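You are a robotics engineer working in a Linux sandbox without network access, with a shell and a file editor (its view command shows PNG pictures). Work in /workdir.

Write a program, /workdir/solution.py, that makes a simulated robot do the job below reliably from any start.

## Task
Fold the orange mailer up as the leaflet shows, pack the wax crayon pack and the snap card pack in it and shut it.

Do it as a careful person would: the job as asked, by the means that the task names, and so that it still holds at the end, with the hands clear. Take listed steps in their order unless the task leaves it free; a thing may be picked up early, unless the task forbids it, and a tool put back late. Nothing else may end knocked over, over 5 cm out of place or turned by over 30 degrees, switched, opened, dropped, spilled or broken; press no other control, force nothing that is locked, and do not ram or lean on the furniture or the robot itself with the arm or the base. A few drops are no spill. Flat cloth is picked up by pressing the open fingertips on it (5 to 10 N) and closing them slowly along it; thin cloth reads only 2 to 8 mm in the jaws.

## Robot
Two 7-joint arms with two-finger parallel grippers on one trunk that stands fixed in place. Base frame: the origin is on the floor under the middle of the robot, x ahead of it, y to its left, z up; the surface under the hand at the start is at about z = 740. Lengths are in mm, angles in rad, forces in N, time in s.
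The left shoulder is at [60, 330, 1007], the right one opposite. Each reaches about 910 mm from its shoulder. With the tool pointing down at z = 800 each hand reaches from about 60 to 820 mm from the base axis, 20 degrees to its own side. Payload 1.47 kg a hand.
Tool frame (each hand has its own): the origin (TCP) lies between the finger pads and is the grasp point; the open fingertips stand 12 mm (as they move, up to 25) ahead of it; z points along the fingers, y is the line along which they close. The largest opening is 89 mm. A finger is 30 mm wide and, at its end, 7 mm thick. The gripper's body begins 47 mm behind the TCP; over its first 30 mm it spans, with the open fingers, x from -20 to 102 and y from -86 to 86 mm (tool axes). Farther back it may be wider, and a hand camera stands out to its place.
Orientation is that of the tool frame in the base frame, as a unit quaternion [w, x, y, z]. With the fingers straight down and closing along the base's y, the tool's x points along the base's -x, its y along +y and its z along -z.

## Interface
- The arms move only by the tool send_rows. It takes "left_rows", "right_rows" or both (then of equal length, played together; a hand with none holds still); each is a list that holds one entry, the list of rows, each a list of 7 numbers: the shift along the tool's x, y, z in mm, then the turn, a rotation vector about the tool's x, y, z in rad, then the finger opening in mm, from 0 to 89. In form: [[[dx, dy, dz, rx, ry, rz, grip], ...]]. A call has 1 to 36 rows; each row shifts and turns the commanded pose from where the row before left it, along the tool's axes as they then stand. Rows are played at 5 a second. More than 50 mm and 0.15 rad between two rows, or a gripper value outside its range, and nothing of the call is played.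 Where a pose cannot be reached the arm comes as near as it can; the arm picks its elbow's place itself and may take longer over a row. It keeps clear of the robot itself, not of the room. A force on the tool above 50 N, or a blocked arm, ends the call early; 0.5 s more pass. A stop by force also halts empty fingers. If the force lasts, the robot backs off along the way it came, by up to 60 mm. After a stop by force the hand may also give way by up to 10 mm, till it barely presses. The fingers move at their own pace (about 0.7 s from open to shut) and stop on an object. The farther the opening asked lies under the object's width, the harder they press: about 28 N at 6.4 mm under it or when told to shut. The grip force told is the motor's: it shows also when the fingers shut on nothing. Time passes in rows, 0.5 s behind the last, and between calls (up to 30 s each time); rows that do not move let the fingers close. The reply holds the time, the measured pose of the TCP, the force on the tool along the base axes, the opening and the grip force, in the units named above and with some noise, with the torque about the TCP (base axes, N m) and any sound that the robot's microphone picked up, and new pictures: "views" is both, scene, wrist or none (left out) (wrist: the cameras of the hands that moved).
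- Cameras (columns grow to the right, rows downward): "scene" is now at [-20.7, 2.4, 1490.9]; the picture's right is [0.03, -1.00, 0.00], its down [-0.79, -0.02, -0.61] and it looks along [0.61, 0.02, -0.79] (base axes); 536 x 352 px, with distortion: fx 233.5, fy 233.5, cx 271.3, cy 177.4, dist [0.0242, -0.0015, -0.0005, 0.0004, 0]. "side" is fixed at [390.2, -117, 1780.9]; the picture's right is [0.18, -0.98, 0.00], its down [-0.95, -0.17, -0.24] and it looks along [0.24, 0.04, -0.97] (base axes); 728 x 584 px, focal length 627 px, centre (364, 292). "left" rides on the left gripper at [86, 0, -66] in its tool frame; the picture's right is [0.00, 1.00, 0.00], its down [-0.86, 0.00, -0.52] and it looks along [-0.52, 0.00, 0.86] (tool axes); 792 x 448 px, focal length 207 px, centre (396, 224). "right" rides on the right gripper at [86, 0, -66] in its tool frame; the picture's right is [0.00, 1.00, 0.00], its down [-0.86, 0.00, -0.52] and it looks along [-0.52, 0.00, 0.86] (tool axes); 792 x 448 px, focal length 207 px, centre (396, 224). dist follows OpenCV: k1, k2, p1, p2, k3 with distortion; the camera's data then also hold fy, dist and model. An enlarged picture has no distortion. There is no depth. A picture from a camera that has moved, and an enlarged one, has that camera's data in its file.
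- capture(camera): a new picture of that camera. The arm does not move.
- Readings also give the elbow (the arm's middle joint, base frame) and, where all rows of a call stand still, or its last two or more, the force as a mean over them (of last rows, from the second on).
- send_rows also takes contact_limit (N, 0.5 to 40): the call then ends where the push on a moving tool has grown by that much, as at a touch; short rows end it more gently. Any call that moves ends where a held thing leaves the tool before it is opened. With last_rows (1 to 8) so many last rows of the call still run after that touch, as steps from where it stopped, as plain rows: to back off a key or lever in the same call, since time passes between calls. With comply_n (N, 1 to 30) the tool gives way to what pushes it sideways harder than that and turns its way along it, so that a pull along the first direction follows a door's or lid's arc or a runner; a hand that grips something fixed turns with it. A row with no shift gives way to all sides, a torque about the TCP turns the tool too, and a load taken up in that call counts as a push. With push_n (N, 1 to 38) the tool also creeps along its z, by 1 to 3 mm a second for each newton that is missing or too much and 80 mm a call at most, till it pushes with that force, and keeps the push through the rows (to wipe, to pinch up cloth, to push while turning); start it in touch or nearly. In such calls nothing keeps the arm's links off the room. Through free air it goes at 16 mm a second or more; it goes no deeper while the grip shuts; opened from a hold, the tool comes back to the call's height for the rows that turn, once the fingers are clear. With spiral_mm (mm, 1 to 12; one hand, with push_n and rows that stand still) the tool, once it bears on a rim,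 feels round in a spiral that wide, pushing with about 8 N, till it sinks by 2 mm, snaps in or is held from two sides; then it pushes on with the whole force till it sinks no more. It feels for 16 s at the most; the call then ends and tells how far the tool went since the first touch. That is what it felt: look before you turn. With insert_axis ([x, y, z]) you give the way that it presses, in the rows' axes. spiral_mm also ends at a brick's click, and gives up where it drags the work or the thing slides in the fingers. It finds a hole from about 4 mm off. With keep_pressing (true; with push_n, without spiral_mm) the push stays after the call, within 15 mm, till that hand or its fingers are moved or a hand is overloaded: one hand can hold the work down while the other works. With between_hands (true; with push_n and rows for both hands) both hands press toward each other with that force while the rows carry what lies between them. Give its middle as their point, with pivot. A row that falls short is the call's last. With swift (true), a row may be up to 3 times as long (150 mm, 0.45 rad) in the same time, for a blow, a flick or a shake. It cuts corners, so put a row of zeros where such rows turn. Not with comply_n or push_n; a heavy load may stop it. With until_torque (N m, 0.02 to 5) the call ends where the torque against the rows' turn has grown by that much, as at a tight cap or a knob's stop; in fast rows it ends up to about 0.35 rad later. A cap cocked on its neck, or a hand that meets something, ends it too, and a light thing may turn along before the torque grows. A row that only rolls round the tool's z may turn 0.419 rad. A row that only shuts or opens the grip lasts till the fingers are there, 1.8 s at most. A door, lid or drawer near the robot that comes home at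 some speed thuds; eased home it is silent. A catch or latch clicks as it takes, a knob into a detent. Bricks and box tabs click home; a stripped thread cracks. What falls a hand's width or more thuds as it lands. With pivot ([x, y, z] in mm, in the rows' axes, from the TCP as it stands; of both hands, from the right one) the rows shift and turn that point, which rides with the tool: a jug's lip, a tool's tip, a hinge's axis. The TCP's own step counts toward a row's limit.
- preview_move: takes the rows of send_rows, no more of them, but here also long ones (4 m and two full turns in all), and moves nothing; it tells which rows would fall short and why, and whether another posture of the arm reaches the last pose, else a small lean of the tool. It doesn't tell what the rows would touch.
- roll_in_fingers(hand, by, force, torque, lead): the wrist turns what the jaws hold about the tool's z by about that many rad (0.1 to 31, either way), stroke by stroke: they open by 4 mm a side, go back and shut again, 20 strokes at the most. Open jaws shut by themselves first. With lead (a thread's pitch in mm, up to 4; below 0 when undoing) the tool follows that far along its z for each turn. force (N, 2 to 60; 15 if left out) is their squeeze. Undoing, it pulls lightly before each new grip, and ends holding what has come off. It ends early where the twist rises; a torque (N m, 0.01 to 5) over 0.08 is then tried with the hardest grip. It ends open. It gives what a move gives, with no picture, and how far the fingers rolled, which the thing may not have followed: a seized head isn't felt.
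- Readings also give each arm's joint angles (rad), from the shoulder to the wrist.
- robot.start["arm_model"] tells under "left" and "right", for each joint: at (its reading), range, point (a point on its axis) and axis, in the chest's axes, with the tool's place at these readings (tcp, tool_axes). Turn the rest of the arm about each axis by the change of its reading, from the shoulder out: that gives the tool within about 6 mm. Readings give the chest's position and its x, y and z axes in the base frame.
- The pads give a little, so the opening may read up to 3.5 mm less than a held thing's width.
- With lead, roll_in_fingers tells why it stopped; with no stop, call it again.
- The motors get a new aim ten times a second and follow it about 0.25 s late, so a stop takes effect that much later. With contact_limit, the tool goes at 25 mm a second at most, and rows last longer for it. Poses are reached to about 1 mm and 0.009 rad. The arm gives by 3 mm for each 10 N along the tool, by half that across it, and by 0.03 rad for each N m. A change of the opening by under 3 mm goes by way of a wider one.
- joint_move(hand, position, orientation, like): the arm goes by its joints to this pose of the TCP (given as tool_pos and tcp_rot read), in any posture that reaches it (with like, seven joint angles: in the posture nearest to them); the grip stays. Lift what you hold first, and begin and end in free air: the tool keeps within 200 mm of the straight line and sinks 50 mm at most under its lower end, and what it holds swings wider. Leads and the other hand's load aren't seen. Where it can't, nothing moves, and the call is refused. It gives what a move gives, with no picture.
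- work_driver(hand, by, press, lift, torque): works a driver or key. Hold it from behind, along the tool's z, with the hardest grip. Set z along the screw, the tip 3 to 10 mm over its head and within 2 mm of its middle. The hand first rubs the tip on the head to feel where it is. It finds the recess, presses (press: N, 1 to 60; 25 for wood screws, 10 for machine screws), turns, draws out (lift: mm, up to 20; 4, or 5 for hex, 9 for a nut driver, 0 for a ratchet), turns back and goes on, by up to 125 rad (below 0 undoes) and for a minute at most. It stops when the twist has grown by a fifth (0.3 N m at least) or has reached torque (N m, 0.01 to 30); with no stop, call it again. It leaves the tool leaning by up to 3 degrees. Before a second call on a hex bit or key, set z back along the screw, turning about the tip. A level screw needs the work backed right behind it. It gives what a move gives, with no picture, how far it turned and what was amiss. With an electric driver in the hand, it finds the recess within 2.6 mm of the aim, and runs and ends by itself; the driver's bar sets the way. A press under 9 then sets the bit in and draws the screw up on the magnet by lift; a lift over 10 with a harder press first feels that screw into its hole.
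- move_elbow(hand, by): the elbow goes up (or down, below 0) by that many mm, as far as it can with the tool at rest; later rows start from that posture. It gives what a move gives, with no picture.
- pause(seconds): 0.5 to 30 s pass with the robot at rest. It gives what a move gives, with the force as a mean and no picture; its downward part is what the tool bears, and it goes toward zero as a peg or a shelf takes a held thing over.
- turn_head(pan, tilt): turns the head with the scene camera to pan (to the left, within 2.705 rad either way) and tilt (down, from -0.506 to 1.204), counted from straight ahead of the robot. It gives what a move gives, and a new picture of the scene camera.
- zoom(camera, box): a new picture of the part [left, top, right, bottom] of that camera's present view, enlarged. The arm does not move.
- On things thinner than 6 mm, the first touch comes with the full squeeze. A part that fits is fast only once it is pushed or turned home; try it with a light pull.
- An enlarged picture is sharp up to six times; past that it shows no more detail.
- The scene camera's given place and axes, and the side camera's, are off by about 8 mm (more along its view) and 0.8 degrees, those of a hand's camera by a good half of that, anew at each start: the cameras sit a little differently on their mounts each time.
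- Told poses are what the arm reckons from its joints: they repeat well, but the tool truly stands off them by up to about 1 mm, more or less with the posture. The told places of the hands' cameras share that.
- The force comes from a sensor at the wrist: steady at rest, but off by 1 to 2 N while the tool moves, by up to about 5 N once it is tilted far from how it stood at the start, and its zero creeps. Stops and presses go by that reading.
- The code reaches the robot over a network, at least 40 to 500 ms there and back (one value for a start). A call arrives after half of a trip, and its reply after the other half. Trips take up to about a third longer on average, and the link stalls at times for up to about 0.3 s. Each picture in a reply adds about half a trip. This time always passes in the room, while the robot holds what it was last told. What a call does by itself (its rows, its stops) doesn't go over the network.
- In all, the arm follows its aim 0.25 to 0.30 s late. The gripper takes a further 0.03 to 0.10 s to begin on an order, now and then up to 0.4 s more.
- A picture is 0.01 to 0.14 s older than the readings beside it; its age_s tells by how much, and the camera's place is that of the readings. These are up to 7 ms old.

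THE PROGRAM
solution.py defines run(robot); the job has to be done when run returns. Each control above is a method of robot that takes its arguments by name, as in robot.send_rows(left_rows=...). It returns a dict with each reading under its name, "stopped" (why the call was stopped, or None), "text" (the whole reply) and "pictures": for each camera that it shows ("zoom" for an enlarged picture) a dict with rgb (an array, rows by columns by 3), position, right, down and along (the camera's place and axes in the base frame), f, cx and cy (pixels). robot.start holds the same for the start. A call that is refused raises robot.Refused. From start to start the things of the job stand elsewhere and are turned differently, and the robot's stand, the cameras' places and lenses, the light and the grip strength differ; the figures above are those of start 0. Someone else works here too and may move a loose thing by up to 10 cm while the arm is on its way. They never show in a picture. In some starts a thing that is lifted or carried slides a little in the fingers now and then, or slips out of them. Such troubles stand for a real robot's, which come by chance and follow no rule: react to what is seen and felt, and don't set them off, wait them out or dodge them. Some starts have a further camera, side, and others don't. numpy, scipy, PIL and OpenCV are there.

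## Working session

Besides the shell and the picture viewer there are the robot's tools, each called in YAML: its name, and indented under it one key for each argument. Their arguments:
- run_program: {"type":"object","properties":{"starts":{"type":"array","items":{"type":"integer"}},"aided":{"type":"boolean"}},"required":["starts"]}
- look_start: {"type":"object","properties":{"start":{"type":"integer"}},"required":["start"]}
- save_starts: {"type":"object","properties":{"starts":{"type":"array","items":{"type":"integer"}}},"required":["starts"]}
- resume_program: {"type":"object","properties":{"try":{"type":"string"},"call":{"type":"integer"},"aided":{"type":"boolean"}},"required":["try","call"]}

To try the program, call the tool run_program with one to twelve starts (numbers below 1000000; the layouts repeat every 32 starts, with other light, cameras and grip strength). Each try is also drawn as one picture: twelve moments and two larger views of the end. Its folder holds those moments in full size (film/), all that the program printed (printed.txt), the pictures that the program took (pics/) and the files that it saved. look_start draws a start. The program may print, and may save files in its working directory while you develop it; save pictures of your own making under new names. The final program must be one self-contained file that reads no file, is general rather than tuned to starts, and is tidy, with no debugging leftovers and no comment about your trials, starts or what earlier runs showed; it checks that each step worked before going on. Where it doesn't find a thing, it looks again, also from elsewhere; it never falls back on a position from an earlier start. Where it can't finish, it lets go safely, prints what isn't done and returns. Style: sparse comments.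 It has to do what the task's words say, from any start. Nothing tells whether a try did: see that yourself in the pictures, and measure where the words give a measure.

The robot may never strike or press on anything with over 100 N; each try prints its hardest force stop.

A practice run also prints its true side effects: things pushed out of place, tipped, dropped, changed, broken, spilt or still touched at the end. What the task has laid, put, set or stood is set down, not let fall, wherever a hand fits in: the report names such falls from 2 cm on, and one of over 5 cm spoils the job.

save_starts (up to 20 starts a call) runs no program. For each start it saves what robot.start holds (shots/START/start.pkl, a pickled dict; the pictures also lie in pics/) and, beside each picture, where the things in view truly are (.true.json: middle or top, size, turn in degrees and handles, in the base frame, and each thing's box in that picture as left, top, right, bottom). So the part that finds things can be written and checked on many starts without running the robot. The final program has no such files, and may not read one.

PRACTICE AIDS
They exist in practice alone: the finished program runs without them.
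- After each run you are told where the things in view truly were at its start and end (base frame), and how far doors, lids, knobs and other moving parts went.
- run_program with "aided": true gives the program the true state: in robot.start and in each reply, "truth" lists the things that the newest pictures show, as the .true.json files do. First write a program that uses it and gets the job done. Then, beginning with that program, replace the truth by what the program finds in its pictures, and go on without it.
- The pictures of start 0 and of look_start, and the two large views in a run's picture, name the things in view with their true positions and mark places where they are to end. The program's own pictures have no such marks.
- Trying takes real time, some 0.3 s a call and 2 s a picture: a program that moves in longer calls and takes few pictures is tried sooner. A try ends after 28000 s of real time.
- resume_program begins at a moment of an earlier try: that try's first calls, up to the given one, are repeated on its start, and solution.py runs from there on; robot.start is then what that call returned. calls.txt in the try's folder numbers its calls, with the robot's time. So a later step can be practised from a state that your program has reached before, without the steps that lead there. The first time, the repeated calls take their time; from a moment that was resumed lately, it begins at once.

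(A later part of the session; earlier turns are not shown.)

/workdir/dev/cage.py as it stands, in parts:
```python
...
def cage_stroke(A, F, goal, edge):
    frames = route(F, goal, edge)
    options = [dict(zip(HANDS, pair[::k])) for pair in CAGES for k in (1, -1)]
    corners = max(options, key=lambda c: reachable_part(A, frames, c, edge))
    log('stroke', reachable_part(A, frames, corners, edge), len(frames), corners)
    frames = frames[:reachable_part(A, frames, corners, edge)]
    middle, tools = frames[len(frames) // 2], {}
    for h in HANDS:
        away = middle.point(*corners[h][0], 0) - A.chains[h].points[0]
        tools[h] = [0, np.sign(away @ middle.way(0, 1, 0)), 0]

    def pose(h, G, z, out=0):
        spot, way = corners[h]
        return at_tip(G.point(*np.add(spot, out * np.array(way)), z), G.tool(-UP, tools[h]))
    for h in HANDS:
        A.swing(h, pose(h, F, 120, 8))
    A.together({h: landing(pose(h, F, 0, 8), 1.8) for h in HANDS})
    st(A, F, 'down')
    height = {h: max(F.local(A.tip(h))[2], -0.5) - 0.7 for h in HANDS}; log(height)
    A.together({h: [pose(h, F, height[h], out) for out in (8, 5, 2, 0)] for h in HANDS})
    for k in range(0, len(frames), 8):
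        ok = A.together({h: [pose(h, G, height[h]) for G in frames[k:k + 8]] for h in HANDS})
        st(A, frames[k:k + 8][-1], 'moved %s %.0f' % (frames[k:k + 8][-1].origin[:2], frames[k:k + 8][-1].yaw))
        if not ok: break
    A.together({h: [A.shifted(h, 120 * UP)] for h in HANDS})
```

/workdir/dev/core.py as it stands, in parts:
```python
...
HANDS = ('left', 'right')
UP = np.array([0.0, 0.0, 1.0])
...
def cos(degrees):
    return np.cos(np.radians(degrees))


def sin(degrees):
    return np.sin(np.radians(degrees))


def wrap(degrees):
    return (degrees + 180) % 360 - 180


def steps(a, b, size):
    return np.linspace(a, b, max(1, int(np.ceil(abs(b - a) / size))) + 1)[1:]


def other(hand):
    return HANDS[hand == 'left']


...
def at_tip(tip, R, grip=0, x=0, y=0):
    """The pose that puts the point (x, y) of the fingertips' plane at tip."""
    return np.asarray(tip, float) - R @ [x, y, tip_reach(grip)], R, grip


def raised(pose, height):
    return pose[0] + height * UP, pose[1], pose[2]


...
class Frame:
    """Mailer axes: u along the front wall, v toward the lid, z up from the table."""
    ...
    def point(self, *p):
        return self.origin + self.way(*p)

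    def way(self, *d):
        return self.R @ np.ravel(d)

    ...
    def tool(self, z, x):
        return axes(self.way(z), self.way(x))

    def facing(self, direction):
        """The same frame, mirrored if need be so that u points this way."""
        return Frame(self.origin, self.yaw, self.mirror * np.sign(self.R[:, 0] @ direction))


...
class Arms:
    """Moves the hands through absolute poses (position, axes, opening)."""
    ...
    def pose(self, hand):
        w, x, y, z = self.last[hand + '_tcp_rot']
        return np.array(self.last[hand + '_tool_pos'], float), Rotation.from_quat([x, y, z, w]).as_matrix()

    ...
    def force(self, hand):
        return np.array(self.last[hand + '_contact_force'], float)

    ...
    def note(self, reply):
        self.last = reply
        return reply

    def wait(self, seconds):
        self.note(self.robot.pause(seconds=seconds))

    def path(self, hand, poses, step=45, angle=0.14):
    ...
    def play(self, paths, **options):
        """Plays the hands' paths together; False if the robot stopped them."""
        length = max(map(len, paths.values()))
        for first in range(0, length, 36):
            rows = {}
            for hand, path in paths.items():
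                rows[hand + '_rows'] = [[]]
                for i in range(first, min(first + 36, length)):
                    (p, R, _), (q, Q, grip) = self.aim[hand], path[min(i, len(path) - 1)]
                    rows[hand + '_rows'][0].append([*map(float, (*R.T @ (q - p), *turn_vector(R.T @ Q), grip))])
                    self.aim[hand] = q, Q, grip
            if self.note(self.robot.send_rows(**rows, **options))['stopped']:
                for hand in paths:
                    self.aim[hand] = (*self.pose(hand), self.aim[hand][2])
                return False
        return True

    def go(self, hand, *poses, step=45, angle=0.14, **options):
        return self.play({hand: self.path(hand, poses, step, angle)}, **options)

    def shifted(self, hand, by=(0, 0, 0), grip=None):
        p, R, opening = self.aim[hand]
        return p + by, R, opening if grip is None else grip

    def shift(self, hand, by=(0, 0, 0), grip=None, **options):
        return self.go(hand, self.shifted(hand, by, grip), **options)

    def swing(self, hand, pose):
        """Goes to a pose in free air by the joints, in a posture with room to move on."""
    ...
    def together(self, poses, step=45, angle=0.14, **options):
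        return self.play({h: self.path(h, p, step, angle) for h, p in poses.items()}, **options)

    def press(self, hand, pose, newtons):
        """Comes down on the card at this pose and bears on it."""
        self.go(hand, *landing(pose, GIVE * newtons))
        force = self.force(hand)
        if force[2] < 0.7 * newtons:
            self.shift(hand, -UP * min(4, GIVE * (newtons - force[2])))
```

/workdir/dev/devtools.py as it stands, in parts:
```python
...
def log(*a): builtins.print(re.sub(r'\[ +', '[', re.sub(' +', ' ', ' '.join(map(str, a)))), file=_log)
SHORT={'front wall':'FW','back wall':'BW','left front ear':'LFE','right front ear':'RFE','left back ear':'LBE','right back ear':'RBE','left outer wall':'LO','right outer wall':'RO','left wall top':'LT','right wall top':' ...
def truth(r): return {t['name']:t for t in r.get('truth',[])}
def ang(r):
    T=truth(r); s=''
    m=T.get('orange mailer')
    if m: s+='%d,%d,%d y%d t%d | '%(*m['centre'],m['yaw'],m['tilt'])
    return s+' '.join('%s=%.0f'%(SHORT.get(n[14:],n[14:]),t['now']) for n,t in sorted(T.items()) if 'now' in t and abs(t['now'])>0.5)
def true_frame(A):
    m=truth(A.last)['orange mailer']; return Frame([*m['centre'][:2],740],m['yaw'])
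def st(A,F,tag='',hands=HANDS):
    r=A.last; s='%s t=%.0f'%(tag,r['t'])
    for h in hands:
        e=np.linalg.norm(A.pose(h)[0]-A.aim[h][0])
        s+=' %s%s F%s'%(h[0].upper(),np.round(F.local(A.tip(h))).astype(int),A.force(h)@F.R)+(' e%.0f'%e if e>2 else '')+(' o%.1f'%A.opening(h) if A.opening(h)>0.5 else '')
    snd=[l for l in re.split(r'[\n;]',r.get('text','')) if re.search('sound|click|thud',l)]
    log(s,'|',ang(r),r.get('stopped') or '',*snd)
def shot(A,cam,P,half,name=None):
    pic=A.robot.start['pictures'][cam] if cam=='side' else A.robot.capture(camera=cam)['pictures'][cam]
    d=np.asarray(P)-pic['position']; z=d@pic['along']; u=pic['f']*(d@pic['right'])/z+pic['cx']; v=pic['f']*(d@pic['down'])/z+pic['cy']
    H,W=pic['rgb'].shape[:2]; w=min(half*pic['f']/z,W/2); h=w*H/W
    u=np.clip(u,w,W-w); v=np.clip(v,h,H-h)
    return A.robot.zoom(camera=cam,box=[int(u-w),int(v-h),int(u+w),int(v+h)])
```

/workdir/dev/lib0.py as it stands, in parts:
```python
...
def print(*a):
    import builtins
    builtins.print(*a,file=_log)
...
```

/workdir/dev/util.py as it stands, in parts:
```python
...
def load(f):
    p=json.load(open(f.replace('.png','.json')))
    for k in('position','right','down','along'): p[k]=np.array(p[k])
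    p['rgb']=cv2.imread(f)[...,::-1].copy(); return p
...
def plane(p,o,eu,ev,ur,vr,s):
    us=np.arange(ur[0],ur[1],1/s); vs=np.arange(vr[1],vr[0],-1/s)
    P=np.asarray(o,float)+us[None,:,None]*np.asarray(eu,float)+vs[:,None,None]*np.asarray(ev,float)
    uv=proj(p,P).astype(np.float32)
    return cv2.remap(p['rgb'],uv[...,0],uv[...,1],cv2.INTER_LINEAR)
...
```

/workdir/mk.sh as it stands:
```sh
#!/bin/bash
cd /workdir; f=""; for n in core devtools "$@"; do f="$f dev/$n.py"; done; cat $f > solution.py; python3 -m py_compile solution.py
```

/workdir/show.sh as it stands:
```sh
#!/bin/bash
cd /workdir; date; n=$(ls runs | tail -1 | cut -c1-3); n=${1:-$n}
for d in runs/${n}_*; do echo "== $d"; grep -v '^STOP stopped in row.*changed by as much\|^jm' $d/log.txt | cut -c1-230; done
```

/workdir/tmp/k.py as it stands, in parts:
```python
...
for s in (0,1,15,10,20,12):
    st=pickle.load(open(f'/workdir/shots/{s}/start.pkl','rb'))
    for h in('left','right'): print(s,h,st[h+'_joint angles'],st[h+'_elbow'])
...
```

View /workdir/tmp/leaf.png

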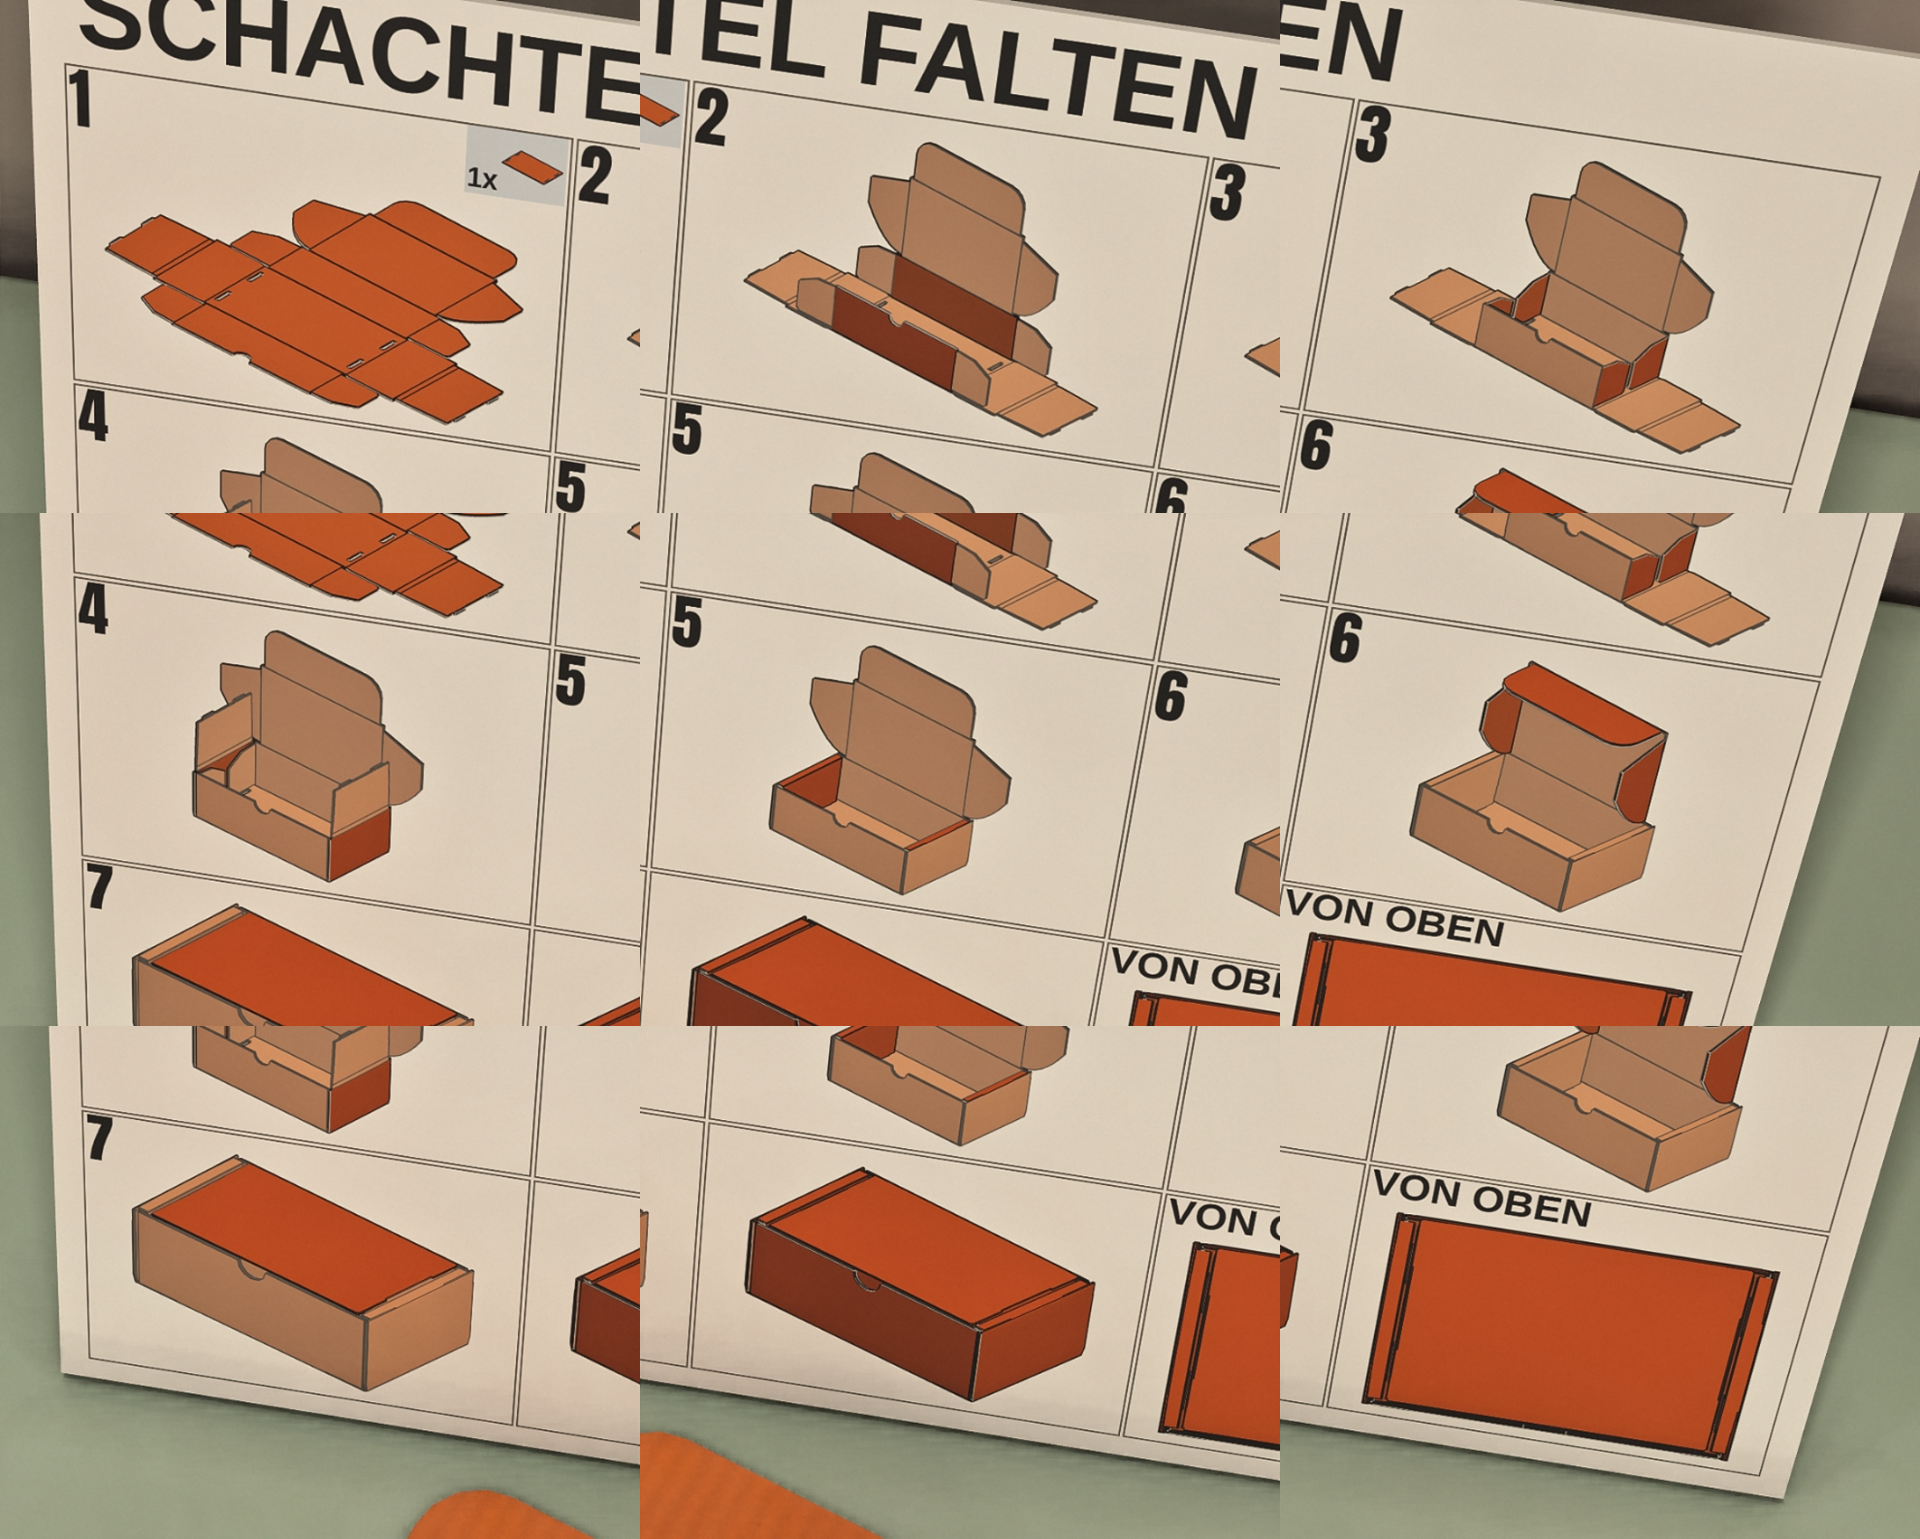

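View /workdir/tmp/blank.png

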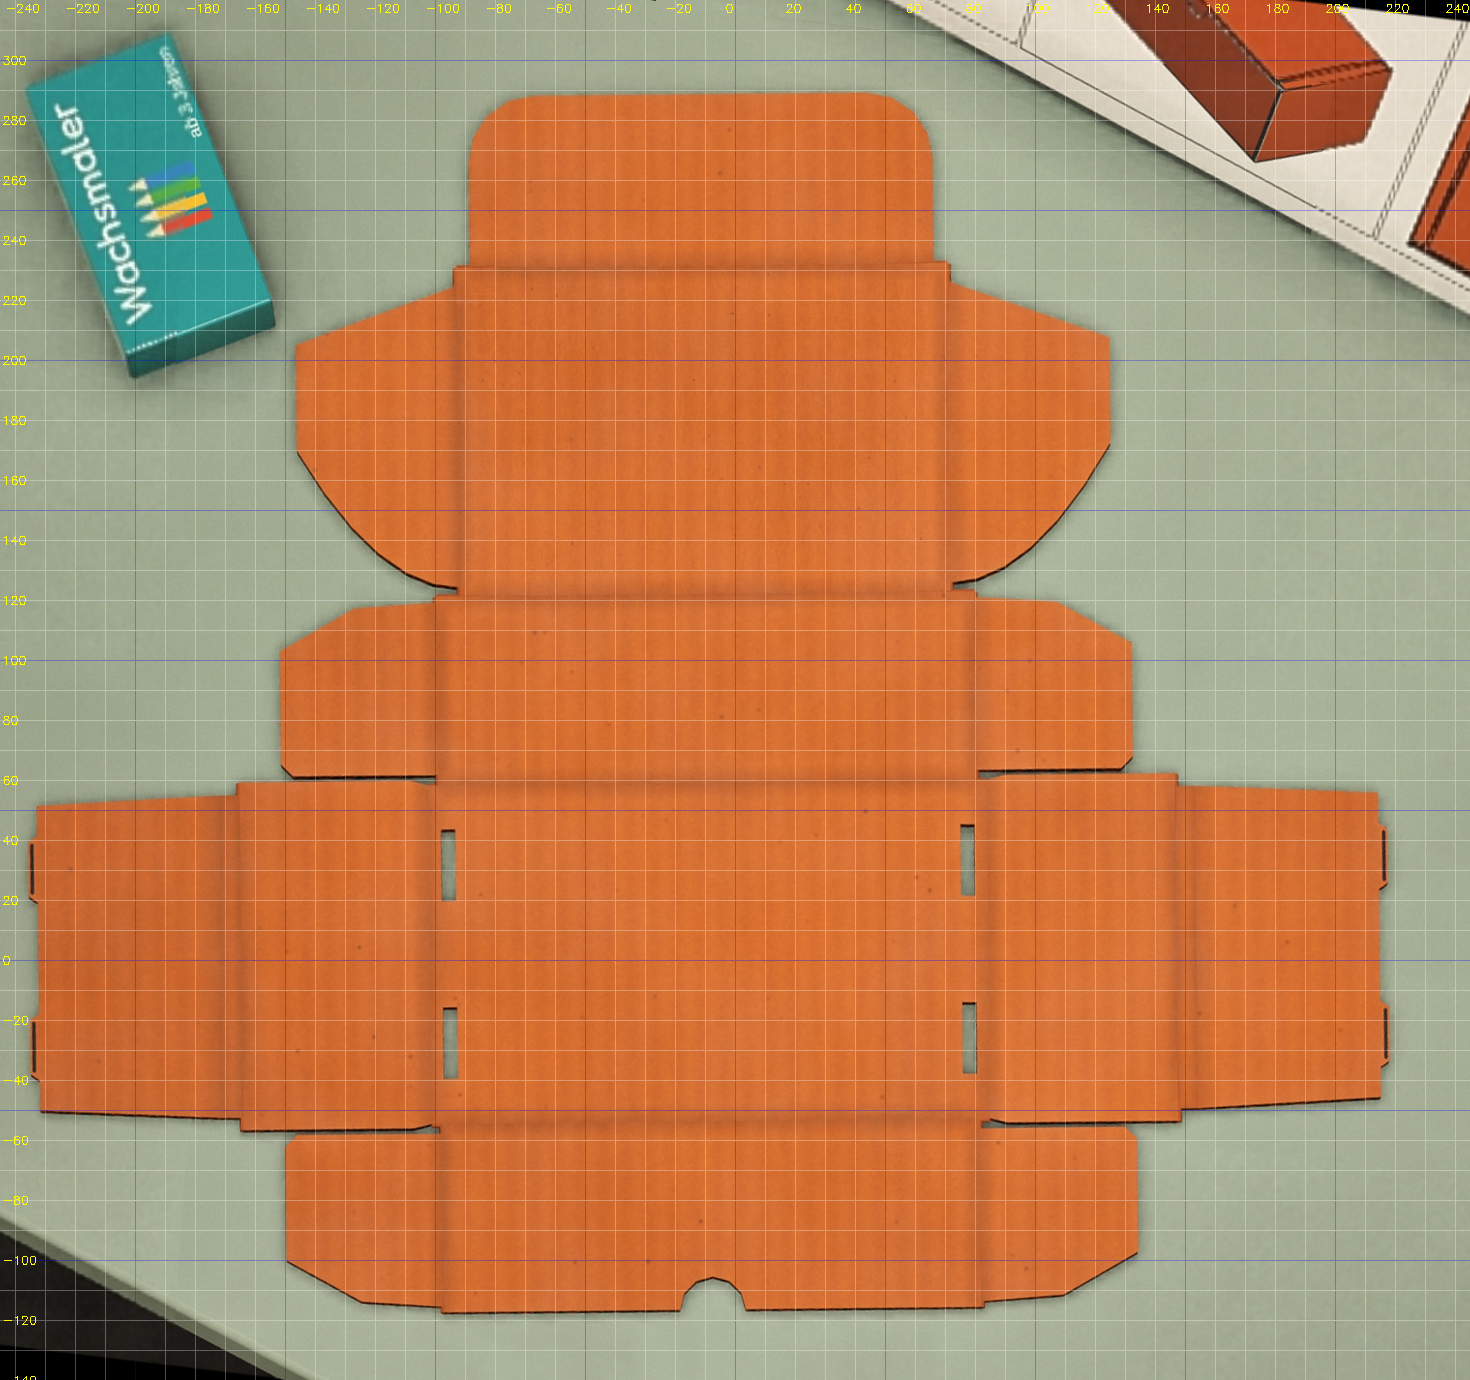

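View /workdir/runs/020_start0/film.png

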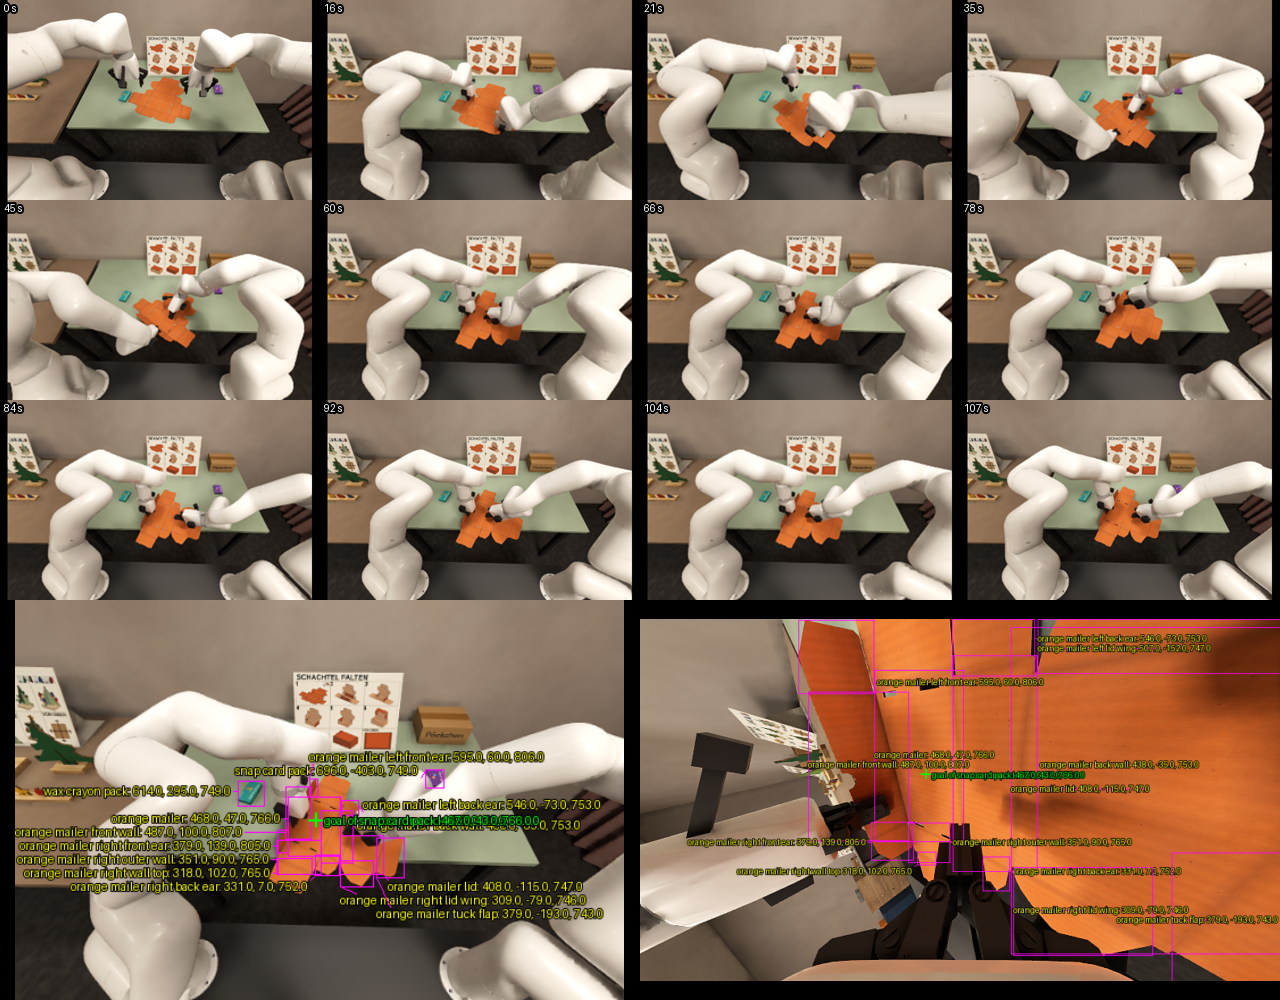

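```bash
cd /workdir; cat > tmp/edges.py <<'E'
import sys; sys.path.insert(0,'dev')
from util import *
import pickle
strips=[]
for s in range(32):
    st=pickle.load(open(f'shots/{s}/start.pkl','rb')); p=st['pictures']['scene']
    p={k:(np.array(v) if k in('position','right','down','along') else v) for k,v in p.items()}
    im=plane(p,(0,0,740),(0,-1,0),(1,0,0),(-60,60),(100,600),1)
    im=cv2.resize(im,(50,500))
    for x in range(150,600,50): cv2.line(im,(0,600-x),(8,600-x),(255,255,0),1)
    cv2.putText(im,str(s),(15,495),0,0.45,(255,255,0),1)
    strips.append(im)
    T=json.load(open(glob.glob(f'shots/{s}/pics/*scene*.true.json')[0]))['things']; T={t['name']:t for t in T}
    print(s,*[(n[:4],[int(c) for c in T[n]['centre'][:2]],int(T[n]['yaw'])) for n in('orange mailer','wax crayon pack','snap card pack') if n in T], 'side' in st['pictures'])
cv2.imwrite('tmp/a.png',np.hstack(strips)[...,::-1])
print({k:v for k,v in p.items() if k!='rgb'})
E
python3 tmp/edges.py
```

```text
0 ('oran', [547, 40], -108) ('wax ', [614, 295], 163) ('snap', [696, -403], 177) True
1 ('oran', [548, 23], -62) ('wax ', [678, 301], 49) ('snap', [659, -326], -93) True
2 ('oran', [553, 85], -84) ('wax ', [682, 290], 33) ('snap', [474, -289], 25) True
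3 ('oran', [602, 76], 70) ('wax ', [543, 352], -143) ('snap', [508, -317], -172) True
4 ('oran', [426, -2], -115) ('wax ', [523, 321], -63) ('snap', [560, -361], 35) True
5 ('oran', [599, 115], -113) ('wax ', [598, 345], -144) ('snap', [484, -333], 54) True
6 ('oran', [604, 73], 134) ('wax ', [494, 411], -16) ('snap', [590, -295], 88) True
7 ('oran', [580, -13], -62) ('wax ', [628, 405], 158) ('snap', [554, -338], -124) True
8 ('oran', [561, 185], -75) ('wax ', [553, 503], -166) ('snap', [648, -164], 88) True
9 ('oran', [519, -18], -98) ('wax ', [571, 345], -146) ('snap', [638, -317], 141) True
10 ('oran', [514, 152], -134) ('wax ', [493, 383], 28) ('snap', [721, -202], -22) True
11 ('oran', [506, 67], -47) ('wax ', [506, 451], 50) ('snap', [460, -174], -143) True
12 ('oran', [455, 10], -96) ('wax ', [595, 227], -168) ('snap', [594, -278], 143) True
13 ('oran', [566, 193], -76) ('wax ', [578, 510], 35) ('snap', [551, -202], -117) True
14 ('oran', [572, 85], -89) ('wax ', [723, 440], -125) ('snap', [698, -98], 90) True
15 ('oran', [556, 32], -100) ('wax ', [735, 240], -114) ('snap', [693, -278], -16) True
16 ('oran', [456, 112], -96) ('wax ', [617, 381], 65) ('snap', [570, -372], 159) True
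17 ('oran', [564, 18], -108) ('wax ', [660, 356], 48) ('snap', [650, -252], -176) True
18 ('oran', [539, 10], -146) ('wax ', [543, 315], -140) ('snap', [558, -324], -45) True
19 ('oran', [571, 39], 149) ('wax ', [514, 393], -109) ('snap', [596, -315], -110) True
20 ('oran', [576, 120], 32) ('wax ', [664, 316], 6) ('snap', [576, -232], 30) True
21 ('oran', [663, 182], 109) ('wax ', [510, 526], -161) ('snap', [584, -147], -88) True
22 ('oran', [596, 59], 51) ('wax ', [625, 409], 67) ('snap', [450, -220], -165) True
23 ('oran', [548, 83], -137) ('wax ', [446, 361], 122) ('snap', [439, -223], 87) True
24 ('oran', [677, 116], 92) ('wax ', [714, 483], 83) ('snap', [845, -157], 58) True
25 ('oran', [545, 34], -88) ('wax ', [612, 443], 1) ('snap', [604, -292], -69) True
26 ('oran', [491, 80], -58) ('wax ', [495, 385], -74) ('snap', [568, -270], 39) True
27 ('oran', [555, 50], -58) ('wax ', [566, 298], -73) ('snap', [678, -399], -20) True
28 ('oran', [453, -1], -122) ('wax ', [401, 269], 178) ('snap', [641, -267], 90) True
29 ('oran', [601, 84], 116) ('wax ', [588, 368], 12) ('snap', [537, -213], 2) True
30 ('oran', [510, -43], -72) ('wax ', [491, 311], -16) ('snap', [477, -407], 92) True
31 ('oran', [604, 84], -30) ('wax ', [539, 412], -1) ('snap', [514, -201], 160) True
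{'position': array([ -19.8,    6.3, 1492.4]), 'right': array([ 0.0754, -0.9972,  0.    ]), 'down': array([-0.7767, -0.0587, -0.6271]), 'along': array([ 0.6253,  0.0473, -0.7789]), 'f': 261.9, 'cx': 271.3, 'cy': 177.4, 'fy': 262.0, 'dist': array([ 0.0242, -0.0015, -0.0005,  0.0004,  0.    ]), 'model': 'radial', 'age_s': 0.115}
```

View /workdir/tmp/a.png

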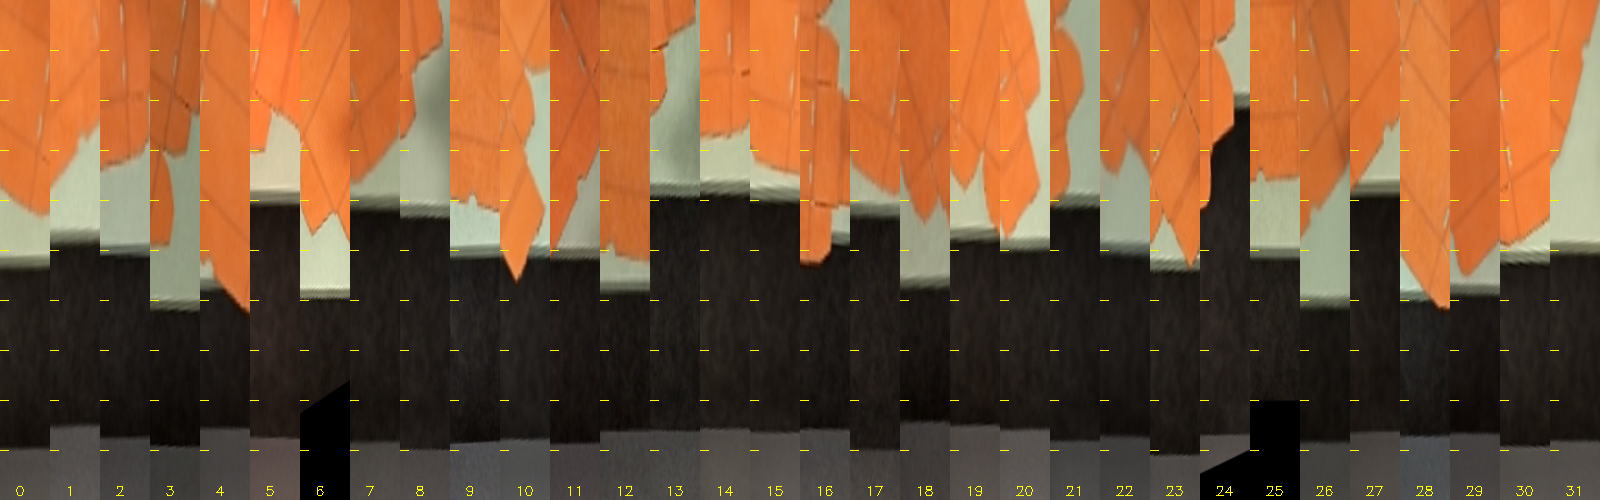

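```bash
cd /workdir; python3 - <<'E'
s=open('dev/core.py').read()
s=s.replace('''            if self.note(self.robot.send_rows(**rows, **options))['stopped']:
                for hand in paths:''','''            reply = self.note(self.robot.send_rows(**rows, **options))
            if reply['stopped'] or 'out of reach' in reply['text']:
                for hand in paths:''')
open('dev/core.py','w').write(s)
s=open('dev/devtools.py').read()
s+='''
class Spy:
    def __init__(self, robot): self.r=robot; self.start=robot.start; self.n=0; self.Refused=robot.Refused
    def __getattr__(self, name):
        def call(**k):
            self.n+=1; r=getattr(self.r,name)(**k)
            m=re.search(r'[^\\n]*out of reach[^\\n]*',r.get('text',''))
            if m: log('REACH',self.n,m.group(0)[:260],*[np.round(r[h+'_joint angles'],1) for h in HANDS])
            if r.get('stopped') and 'contact_limit' not in k: log('STOP',self.n,r['stopped'][:160])
            m=re.search(r'[^\\n;]*(sound|click|thud)[^\\n;]*',r.get('text',''))
            if m: log('SOUND',self.n,m.group(0)[:160])
            return r
        return call
def mark(A,tag): log('MARK',tag,'call',A.robot.n,'t=%.0f'%A.last['t'],*[np.round(A.last[h+'_joint angles'],1) for h in HANDS])
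'''
s=s.replace("    snd=[l for l in re.split(r'[\\n;]',r.get('text','')) if re.search('sound|click|thud',l)]\n","").replace(",r.get('stopped') or '',*snd)",")")
open('dev/devtools.py','w').write(s)
s=open('dev/cage.py').read()
s=s.replace('''    for k in range(0, len(frames), 8):
        ok = A.together({h: [pose(h, G, height[h]) for G in frames[k:k + 8]] for h in HANDS})
        st(A, frames[k:k + 8][-1], 'moved %s %.0f' % (frames[k:k + 8][-1].origin[:2], frames[k:k + 8][-1].yaw))
        if not ok: break
''','''    A.together({h: [pose(h, G, height[h]) for G in frames] for h in HANDS})
    st(A, frames[-1], 'moved %s %.0f' % (frames[-1].origin[:2], frames[-1].yaw))
''').replace("; log(height)","")
open('dev/cage.py','w').write(s)
E
cat > dev/walls.py <<'E'

def wall_tool(F, s, e):
    """Tool axes that point at the front (s = -1) or back (1) wall from outside, e degrees downward."""
    return F.tool([0, -s * cos(e), -sin(e)], [1, 0, 0])


def on_wall(F, s, u, a, r, out):
    """The point r up a wall that is folded by a degrees, and out from its middle plane."""
    return F.point(u, s * (57 + r * cos(a) + out * sin(a)), 1.3 + r * sin(a) - out * cos(a))


def under_edge(F, s, u, a, length):
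    R = wall_tool(F, s, 45)
    return at_tip(on_wall(F, s, u, a, length, 1.3) + 20 * R[:, 2] - 13 * F.way(0, -s * sin(45), cos(45)), R)


def on_face(F, s, u, a, e, r=40):
    return at_tip(on_wall(F, s, u, a, r, 1.3 + 6 * abs(cos(a - e))), wall_tool(F, s, e))


def get_under(F, s, pose):
    out = F.way(0, s * 32, 0)
    return [(pose[0] + out + 90 * UP, *pose[1:]), (pose[0] + out, *pose[1:]), pose]


def bear_down(A, F, hand, s, e):
    for a in (148, 154, 160, 165, 170):
        A.go(hand, on_face(F, s, 0, a, e)); st(A, F, 'a%d' % a)
        if A.force(hand)[2] > 12:
            break


def fold_walls(A, F, front, back, brink):
    lane = brink - 25
    R = wall_tool(F, 1, 45)
    A.swing(back, at_tip(F.point(-20, 100, 110), R))
    approach = get_under(F, -1, under_edge(F, -1, lane, -3, 62))
    A.swing(front, raised(approach[0], 40)); mark(A, 'swung')
    A.press(back, at_tip(F.point(-20, 22, 6.7), R), 20); st(A, F, 'hold')
    A.go(front, *approach); st(A, F, 'under')
    A.go(front, *[under_edge(F, -1, lane, a, 62) for a in steps(-3, 36, 8)]); st(A, F, 'a36')
    A.go(front, *[under_edge(F, -1, np.interp(a, (36, 60), (lane, -30)), a, 62) for a in steps(36, 60, 6)]); st(A, F, 'a60')
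    A.go(front, *[on_face(F, -1, np.interp(a, (60, 90), (-30, 0)), a, np.interp(a, (100, 135), (45, 58))) for a in steps(60, 135, 9)]); st(A, F, 'a135')
    bear_down(A, F, front, -1, 58)
    A.shift(back, 20 * UP, step=5); st(A, F, 'released')
    length = 166 + 0.35 * (lane + 97)
    A.go(back, A.shifted(back, F.way(0, 40, 50)), *get_under(F, 1, under_edge(F, 1, lane, -2, length))); st(A, F, 'under'); mark(A, 'under')
    A.go(back, *[under_edge(F, 1, lane, a, length) for a in steps(-2, 60, 7)]); st(A, F, 'b60')
    A.go(back, *[on_face(F, 1, lane, a, 45, length - 22) for a in steps(60, 105, 9)]); st(A, F, 'b105')
    A.go(back, *[on_face(F, 1, lane, a, 45, length - 22) for a in steps(105, 45, 12)], at_tip(F.point(lane, 215, 70), wall_tool(F, 1, 30))); st(A, F, 'off')
    A.go(back, at_tip(F.point(lane, 175, 32), wall_tool(F, 1, 30)), at_tip(F.point(0, 150, 28), wall_tool(F, 1, 30))); st(A, F, 'low'); mark(A, 'low')
    A.go(back, on_face(F, 1, 0, 70, 30), step=15); st(A, F, 'b70')
    A.go(back, *[on_face(F, 1, 0, a, np.interp(a, (70, 135), (30, 45))) for a in steps(70, 135, 9)]); st(A, F, 'b135')
    bear_down(A, F, back, 1, 45)
    shot(A, 'scene', F.point(0, 0, 50), 250)
    A.wait(15); st(A, F, 'held')
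    A.together({h: [on_face(F, s, 0, a, np.interp(a, (70, 135), (30, e))) for a in steps(160, 70, 10)] + [at_tip(F.point(0, s * 190, 50), wall_tool(F, s, 30))]
                for h, s, e in ((front, -1, 58), (back, 1, 45))}); st(A, F, 'done')
    shot(A, 'scene', F.point(0, 0, 50), 250)
E
cat > dev/e12.py <<'E'

def run(robot):
    A = Arms(Spy(robot)); t0 = time.time(); F = true_frame(A); edge = 348
    s = 1 if abs(F.yaw) < 90 else -1
    back = HANDS[s < 0]; front = other(back)
    G = Frame([edge + 74, -40 * s, 740], -90 + 90 * s)
    for i in range(3):
        cage_stroke(A, F, G, edge); F = true_frame(A)
        if abs(wrap(F.yaw - G.yaw)) < 4 and abs(F.origin[0] - G.origin[0]) < 6: break
    else: return
    mark(A, 'caged')
    F = F.facing([1, 0, 0])
    fold_walls(A, F, front, back, edge - F.origin[0])
    mark(A, 'walls')
    log(time.time() - t0)
E
./mk.sh cage walls e12
```

```text
(no output)
```

run_program:
  starts: [0]
  aided: true

```text
start 0: the program ran to its end; ended at 92 s after 35 calls; force stops 1, the hardest at 50 N; side effects: none; picture: runs/022_start0/film.png
truly, at the start (base frame, mm): orange mailer middle [547.0, 40.0, 741.0], turned -108.0 degrees; wax crayon pack middle [614.0, 295.0, 749.0], turned 163.0 degrees; orange mailer inside top [551.0, 39.0, 743.0], turned -108.0 degrees; snap card pack middle [696.0, -403.0, 749.0], turned 177.0 degrees; orange mailer right inner wall middle [486.0, -144.0, 741.0], turned to 0.0 degrees (shut 90.0, open 0.0); orange mailer right wall top middle [497.0, -112.0, 741.0], turned to 0.0 degrees (shut 90.0, open 0.0); orange mailer right outer wall middle [508.0, -79.0, 741.0], turned to -0.0 degrees (shut 90.0, open 0.0); orange mailer right front ear middle [429.0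, -42.0, 741.0], turned to -0.0 degrees (shut 90.0, open 0.0); orange mailer right back ear middle [593.0, -96.0, 741.0], turned to 0.0 degrees (shut 90.0, open 0.0); orange mailer left front ear middle [501.0, 176.0, 741.0], turned to -0.0 degrees (shut 90.0, open 0.0); orange mailer front wall middle [464.0, 68.0, 741.0], turned to 0.0 degrees (shut 90.0, open 0.0); orange mailer left outer wall middle [586.0, 159.0, 741.0], turned to -0.0 degrees (shut 90.0, open 0.0); orange mailer left wall top middle [597.0, 192.0, 741.0], turned to 0.0 degrees (shut 90.0, open 0.0); orange mailer right lid wing middle [680.0, -115.0, 741.0], turned to 0.0 degrees (shut 90.0, open 0.0); orange mailer left inner wall middle [608.0, 224.0, 741.0], turned to 0.0 degrees (shut 90.0, open 0.0); orange mailer back wall middle [631.0, 12.0, 741.0], turned to -0.0 degrees (shut 90.0, open 0.0)
truly, at the end (base frame, mm): orange mailer middle [431.0, -9.0, 742.0], turned 176.0 degrees; wax crayon pack middle [614.0, 295.0, 749.0], turned 163.0 degrees; orange mailer inside top [431.0, -13.0, 743.0], turned 176.0 degrees; snap card pack middle [696.0, -403.0, 749.0], turned 177.0 degrees; orange mailer lid middle [419.0, -183.0, 742.0], turned to -0.0 degrees (shut 90.0, open 0.0); orange mailer back wall middle [425.0, -97.0, 742.0], turned to 0.0 degrees (shut 90.0, open 0.0); orange mailer tuck flap middle [413.0, -265.0, 742.0], turned to 0.2 degrees (shut 90.0, open 0.0); orange mailer left lid wing middle [524.0, -191.0, 742.0], turned to 0.1 degrees (shut 90.0, open 0.0); orange mailer right lid wing middle [314.0, -176.0, 742.0], turned to 0.0 degrees (shut 90.0, open 0.0); orange mailer left back ear middle [540.0, -104.0, 742.0], turned to 0.3 degrees (shut 90.0, open 0.0);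 orange mailer right back ear middle [310.0, -87.0, 742.0], turned to 0.2 degrees (shut 90.0, open 0.0); orange mailer front wall middle [435.0, 50.0, 773.0], turned to 84.6 degrees (shut 90.0, open 0.0); orange mailer left outer wall middle [556.0, -18.0, 741.0], turned to -0.0 degrees (shut 90.0, open 0.0); orange mailer right front ear middle [321.0, 63.0, 771.0], turned to -10.1 degrees (shut 90.0, open 0.0); orange mailer right outer wall middle [306.0, 0.0, 741.0], turned to -0.2 degrees (shut 90.0, open 0.0); orange mailer left wall top middle [591.0, -21.0, 742.0], turned to 0.1 degrees (shut 90.0, open 0.0)
truly, parts that move: orange mailer right inner wall turns from 90 (shut) to 0 (open) degrees: 0 at the start, 0 to 0 on the way, 0 at the end; orange mailer right wall top turns from 90 (shut) to 0 (open) degrees: 0 at the start, 0 to 0.1 on the way, 0.1 at the end; orange mailer right outer wall turns from 90 (shut) to 0 (open) degrees: -0 at the start, -1.1 to -0 on the way, -0.2 at the end; orange mailer right front ear turns from 90 (shut) to 0 (open) degrees: -0 at the start, -24.4 to 1.1 on the way, -10.1 at the end; orange mailer right back ear turns from 90 (shut) to 0 (open) degrees: 0 at the start, 0 to 0.2 on the way, 0.2 at the end; orange mailer left front ear turns from 90 (shut) to 0 (open) degrees: -0 at the start, -24.4 to 0.1 on the way, -10 at the end; orange mailer front wall turns from 90 (shut) to 0 (open) degrees: 0 at the start, 0 to 146.6 on the way, 84.6 at the end; orange mailer left outer wall turns from 90 (shut) to 0 (open) degrees: -0 at the start, -0.1 to 0.5 on the way, -0 at the end
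```

```bash
cd /workdir; ./show.sh
```

```text
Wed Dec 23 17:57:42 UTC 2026
== runs/022_start0
stroke 35 35 {'left': ((-149.5, -74.5), (-1, -1)), 'right': ((149.5, 74.5), (1, 1))}
down t=11 L[-158 -83 0] F[-0. -1.8 4.6] e2 R[157 83 0] F[1.3 -1.5 4.3] | 547,40,741 y-108 t0 | 
moved [422. 40.] -180 t=21 L[-149 -76 0] F[-1.2 -0.4 2.8] R[150 75 -1] F[0. 0.2 -0.4] | 423,40,742 y-179 t0 | RO=-1
MARK caged call 6 t=23 [0.1 0.4 0.3 1.8 -0.1 1. -1.1] [1. -0.2 -0.1 2.5 -0. 0.8 2.5]
MARK swung call 8 t=30 [0.3 -0.4 -0.3 2.9 0.9 0.9 -0.7] [0.7 -0.1 -0.3 2.6 1.2 0.8 -0.6]
hold t=33 L[-98 -146 104] F[0.2 0.6 0.4] R[-19 21 7] F[-5.5 3.9 19.4] e9 | 421,41,741 y-179 t0 | RO=-1
under t=35 L[-99 -114 -27] F[0.3 0.9 0.3] R[-19 21 7] F[-4.9 2.7 18.7] e9 | 421,41,741 y-179 t0 | RO=-1
a36 t=37 L[-98 -105 13] F[0.8 -4. -2.3] e2 R[-18 21 8] F[-5.6 4.7 21.4] e10 | 422,41,744 y-179 t2 | BW=2 FW=29 RFE=1 RO=-1
a60 t=38 L[-32 -87 30] F[-2.1 -3.5 -1.6] e3 R[-13 24 7] F[1.5 6.2 18.5] e12 | 434,32,744 y173 t2 | BW=2 FW=54 RFE=1 RO=-1
a135 t=41 L[0 -32 32] F[-1.4 -3.4 1.9] R[-13 24 7] F[2.5 5. 15.9] e12 | 433,32,741 y173 t0 | FW=127 RFE=1 RO=-1
a148 t=42 L[-1 -26 27] F[-3. -5.3 9.2] e4 R[-13 24 7] F[2.8 5.3 15.7] e12 | 433,32,741 y173 t0 | FW=138 LFE=-6 RFE=-6 RO=-1
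a154 t=43 L[-1 -24 25] F[-5.4 -7.3 11.3] e5 R[-13 24 7] F[2.8 5.6 15.8] e12 | 433,32,741 y173 t0 | FW=142 LFE=-14 RFE=-14 RO=-1
a160 t=44 L[-1 -23 23] F[-6.5 -9.3 14.8] e7 R[-13 24 7] F[3. 5.6 15.6] e12 | 433,32,741 y173 t0 | FW=145 LFE=-21 RFE=-21 RO=-1
released t=46 L[1 -20 22] F[-1.9 -3.2 10.7] e5 R[-20 22 17] F[-0.2 0.2 -0.3] | 434,30,741 y173 t0 | FW=147 LFE=-24 RFE=-24 RO=-1
STOP 18 stopped in row 10 (right hand): the force on the tool passed its limit at 50 N (the readings are from after the stop); the commanded pose is now the measured on
under t=49 L[2 -20 24] F[0.8 -2. 2.1] e7 R[-98 250 6] F[-0.7 2.1 3.8] | 433,21,742 y172 t1 | FW=137 LFE=-9 RFE=-9
MARK under call 18 t=49 [0.6 0.2 -0.2 2.4 1.3 0.5 -0.6] [0.4 0.1 -0.5 2.8 1.2 0.9 -1.2]
b60 t=52 L[2 -19 24] F[0.2 -0.6 3.3] e6 R[-98 135 121] F[-0.1 0.6 -0.1] | 433,19,741 y172 t0 | FW=135 LFE=-10 RFE=-10
b105 t=54 L[2 -20 24] F[0.3 -0.7 3.2] e6 R[-97 24 141] F[-0.3 0.3 0. ] | 433,19,741 y172 t0 | FW=135 LFE=-10 RFE=-10
off t=57 L[2 -20 23] F[0. -1.4 4. ] e6 R[-98 215 68] F[-0.2 0.1 -0.1] | 432,11,741 y174 t0 | FW=124 LFE=-10 RFE=-10
low t=59 L[2 -20 23] F[0.3 0.2 0.3] e5 R[-1 149 26] F[-0.5 0.4 0. ] | 431,-8,742 y176 t0 | FW=86 LFE=-10 RFE=-10
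MARK low call 22 t=59 [0.6 0.2 -0.1 2.4 1.3 0.5 -0.6] [0.5 0.4 -0.4 2.4 1.5 1.2 -1.2]
b70 t=61 L[2 -20 23] F[-0.2 0.4 0.4] e6 R[0 75 36] F[-0.5 0.4 -0.2] | 431,-9,742 y176 t0 | FW=85 LFE=-10 RFE=-10
b135 t=64 L[2 -20 23] F[0.3 0.4 0.2] e6 R[0 29 30] F[-0.4 0.4 0. ] | 431,-9,742 y176 t0 | FW=85 LFE=-10 RFE=-10
a148 t=65 L[2 -20 23] F[0.5 0.3 0.2] e6 R[-1 23 24] F[-0.2 -0.2 -0.4] | 431,-9,742 y176 t0 | FW=85 LFE=-10 RFE=-10
a154 t=66 L[2 -20 23] F[0.3 0.3 -0.1] e6 R[0 21 21] F[-0. 0.1 -0.2] | 431,-9,742 y176 t0 | FW=85 LFE=-10 RFE=-10
a160 t=67 L[2 -20 23] F[0.4 0.5 0.2] e6 R[0 20 18] F[-0.3 0.2 0. ] | 431,-9,742 y176 t0 | FW=85 LFE=-10 RFE=-10
a165 t=68 L[2 -20 23] F[0.3 0.6 0.6] e6 R[0 19 15] F[-0.4 -0. -0.2] | 431,-9,742 y176 t0 | FW=85 LFE=-10 RFE=-10
a170 t=69 L[2 -20 23] F[0.3 0.5 0.4] e6 R[0 18 12] F[-0.1 0.2 -0.4] | 431,-9,742 y176 t0 | FW=85 LFE=-10 RFE=-10
held t=86 L[2 -20 23] F[-0.1 0.5 0.2] e6 R[-1 18 12] F[-0.5 0.3 -0.2] | 431,-9,742 y176 t0 | FW=85 LFE=-10 RFE=-10
done t=90 L[2 -190 54] F[0.1 0.6 0.8] e5 R[0 188 49] F[-0.4 0.2 0. ] | 431,-9,742 y176 t0 | FW=85 RFE=-10
MARK walls call 35 t=90 [0.1 0.3 -0.4 2.4 1.2 1.3 -1.2] [0.4 0.3 -0.5 2.4 1.4 1.3 -1.2]
174.44506764411926
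```

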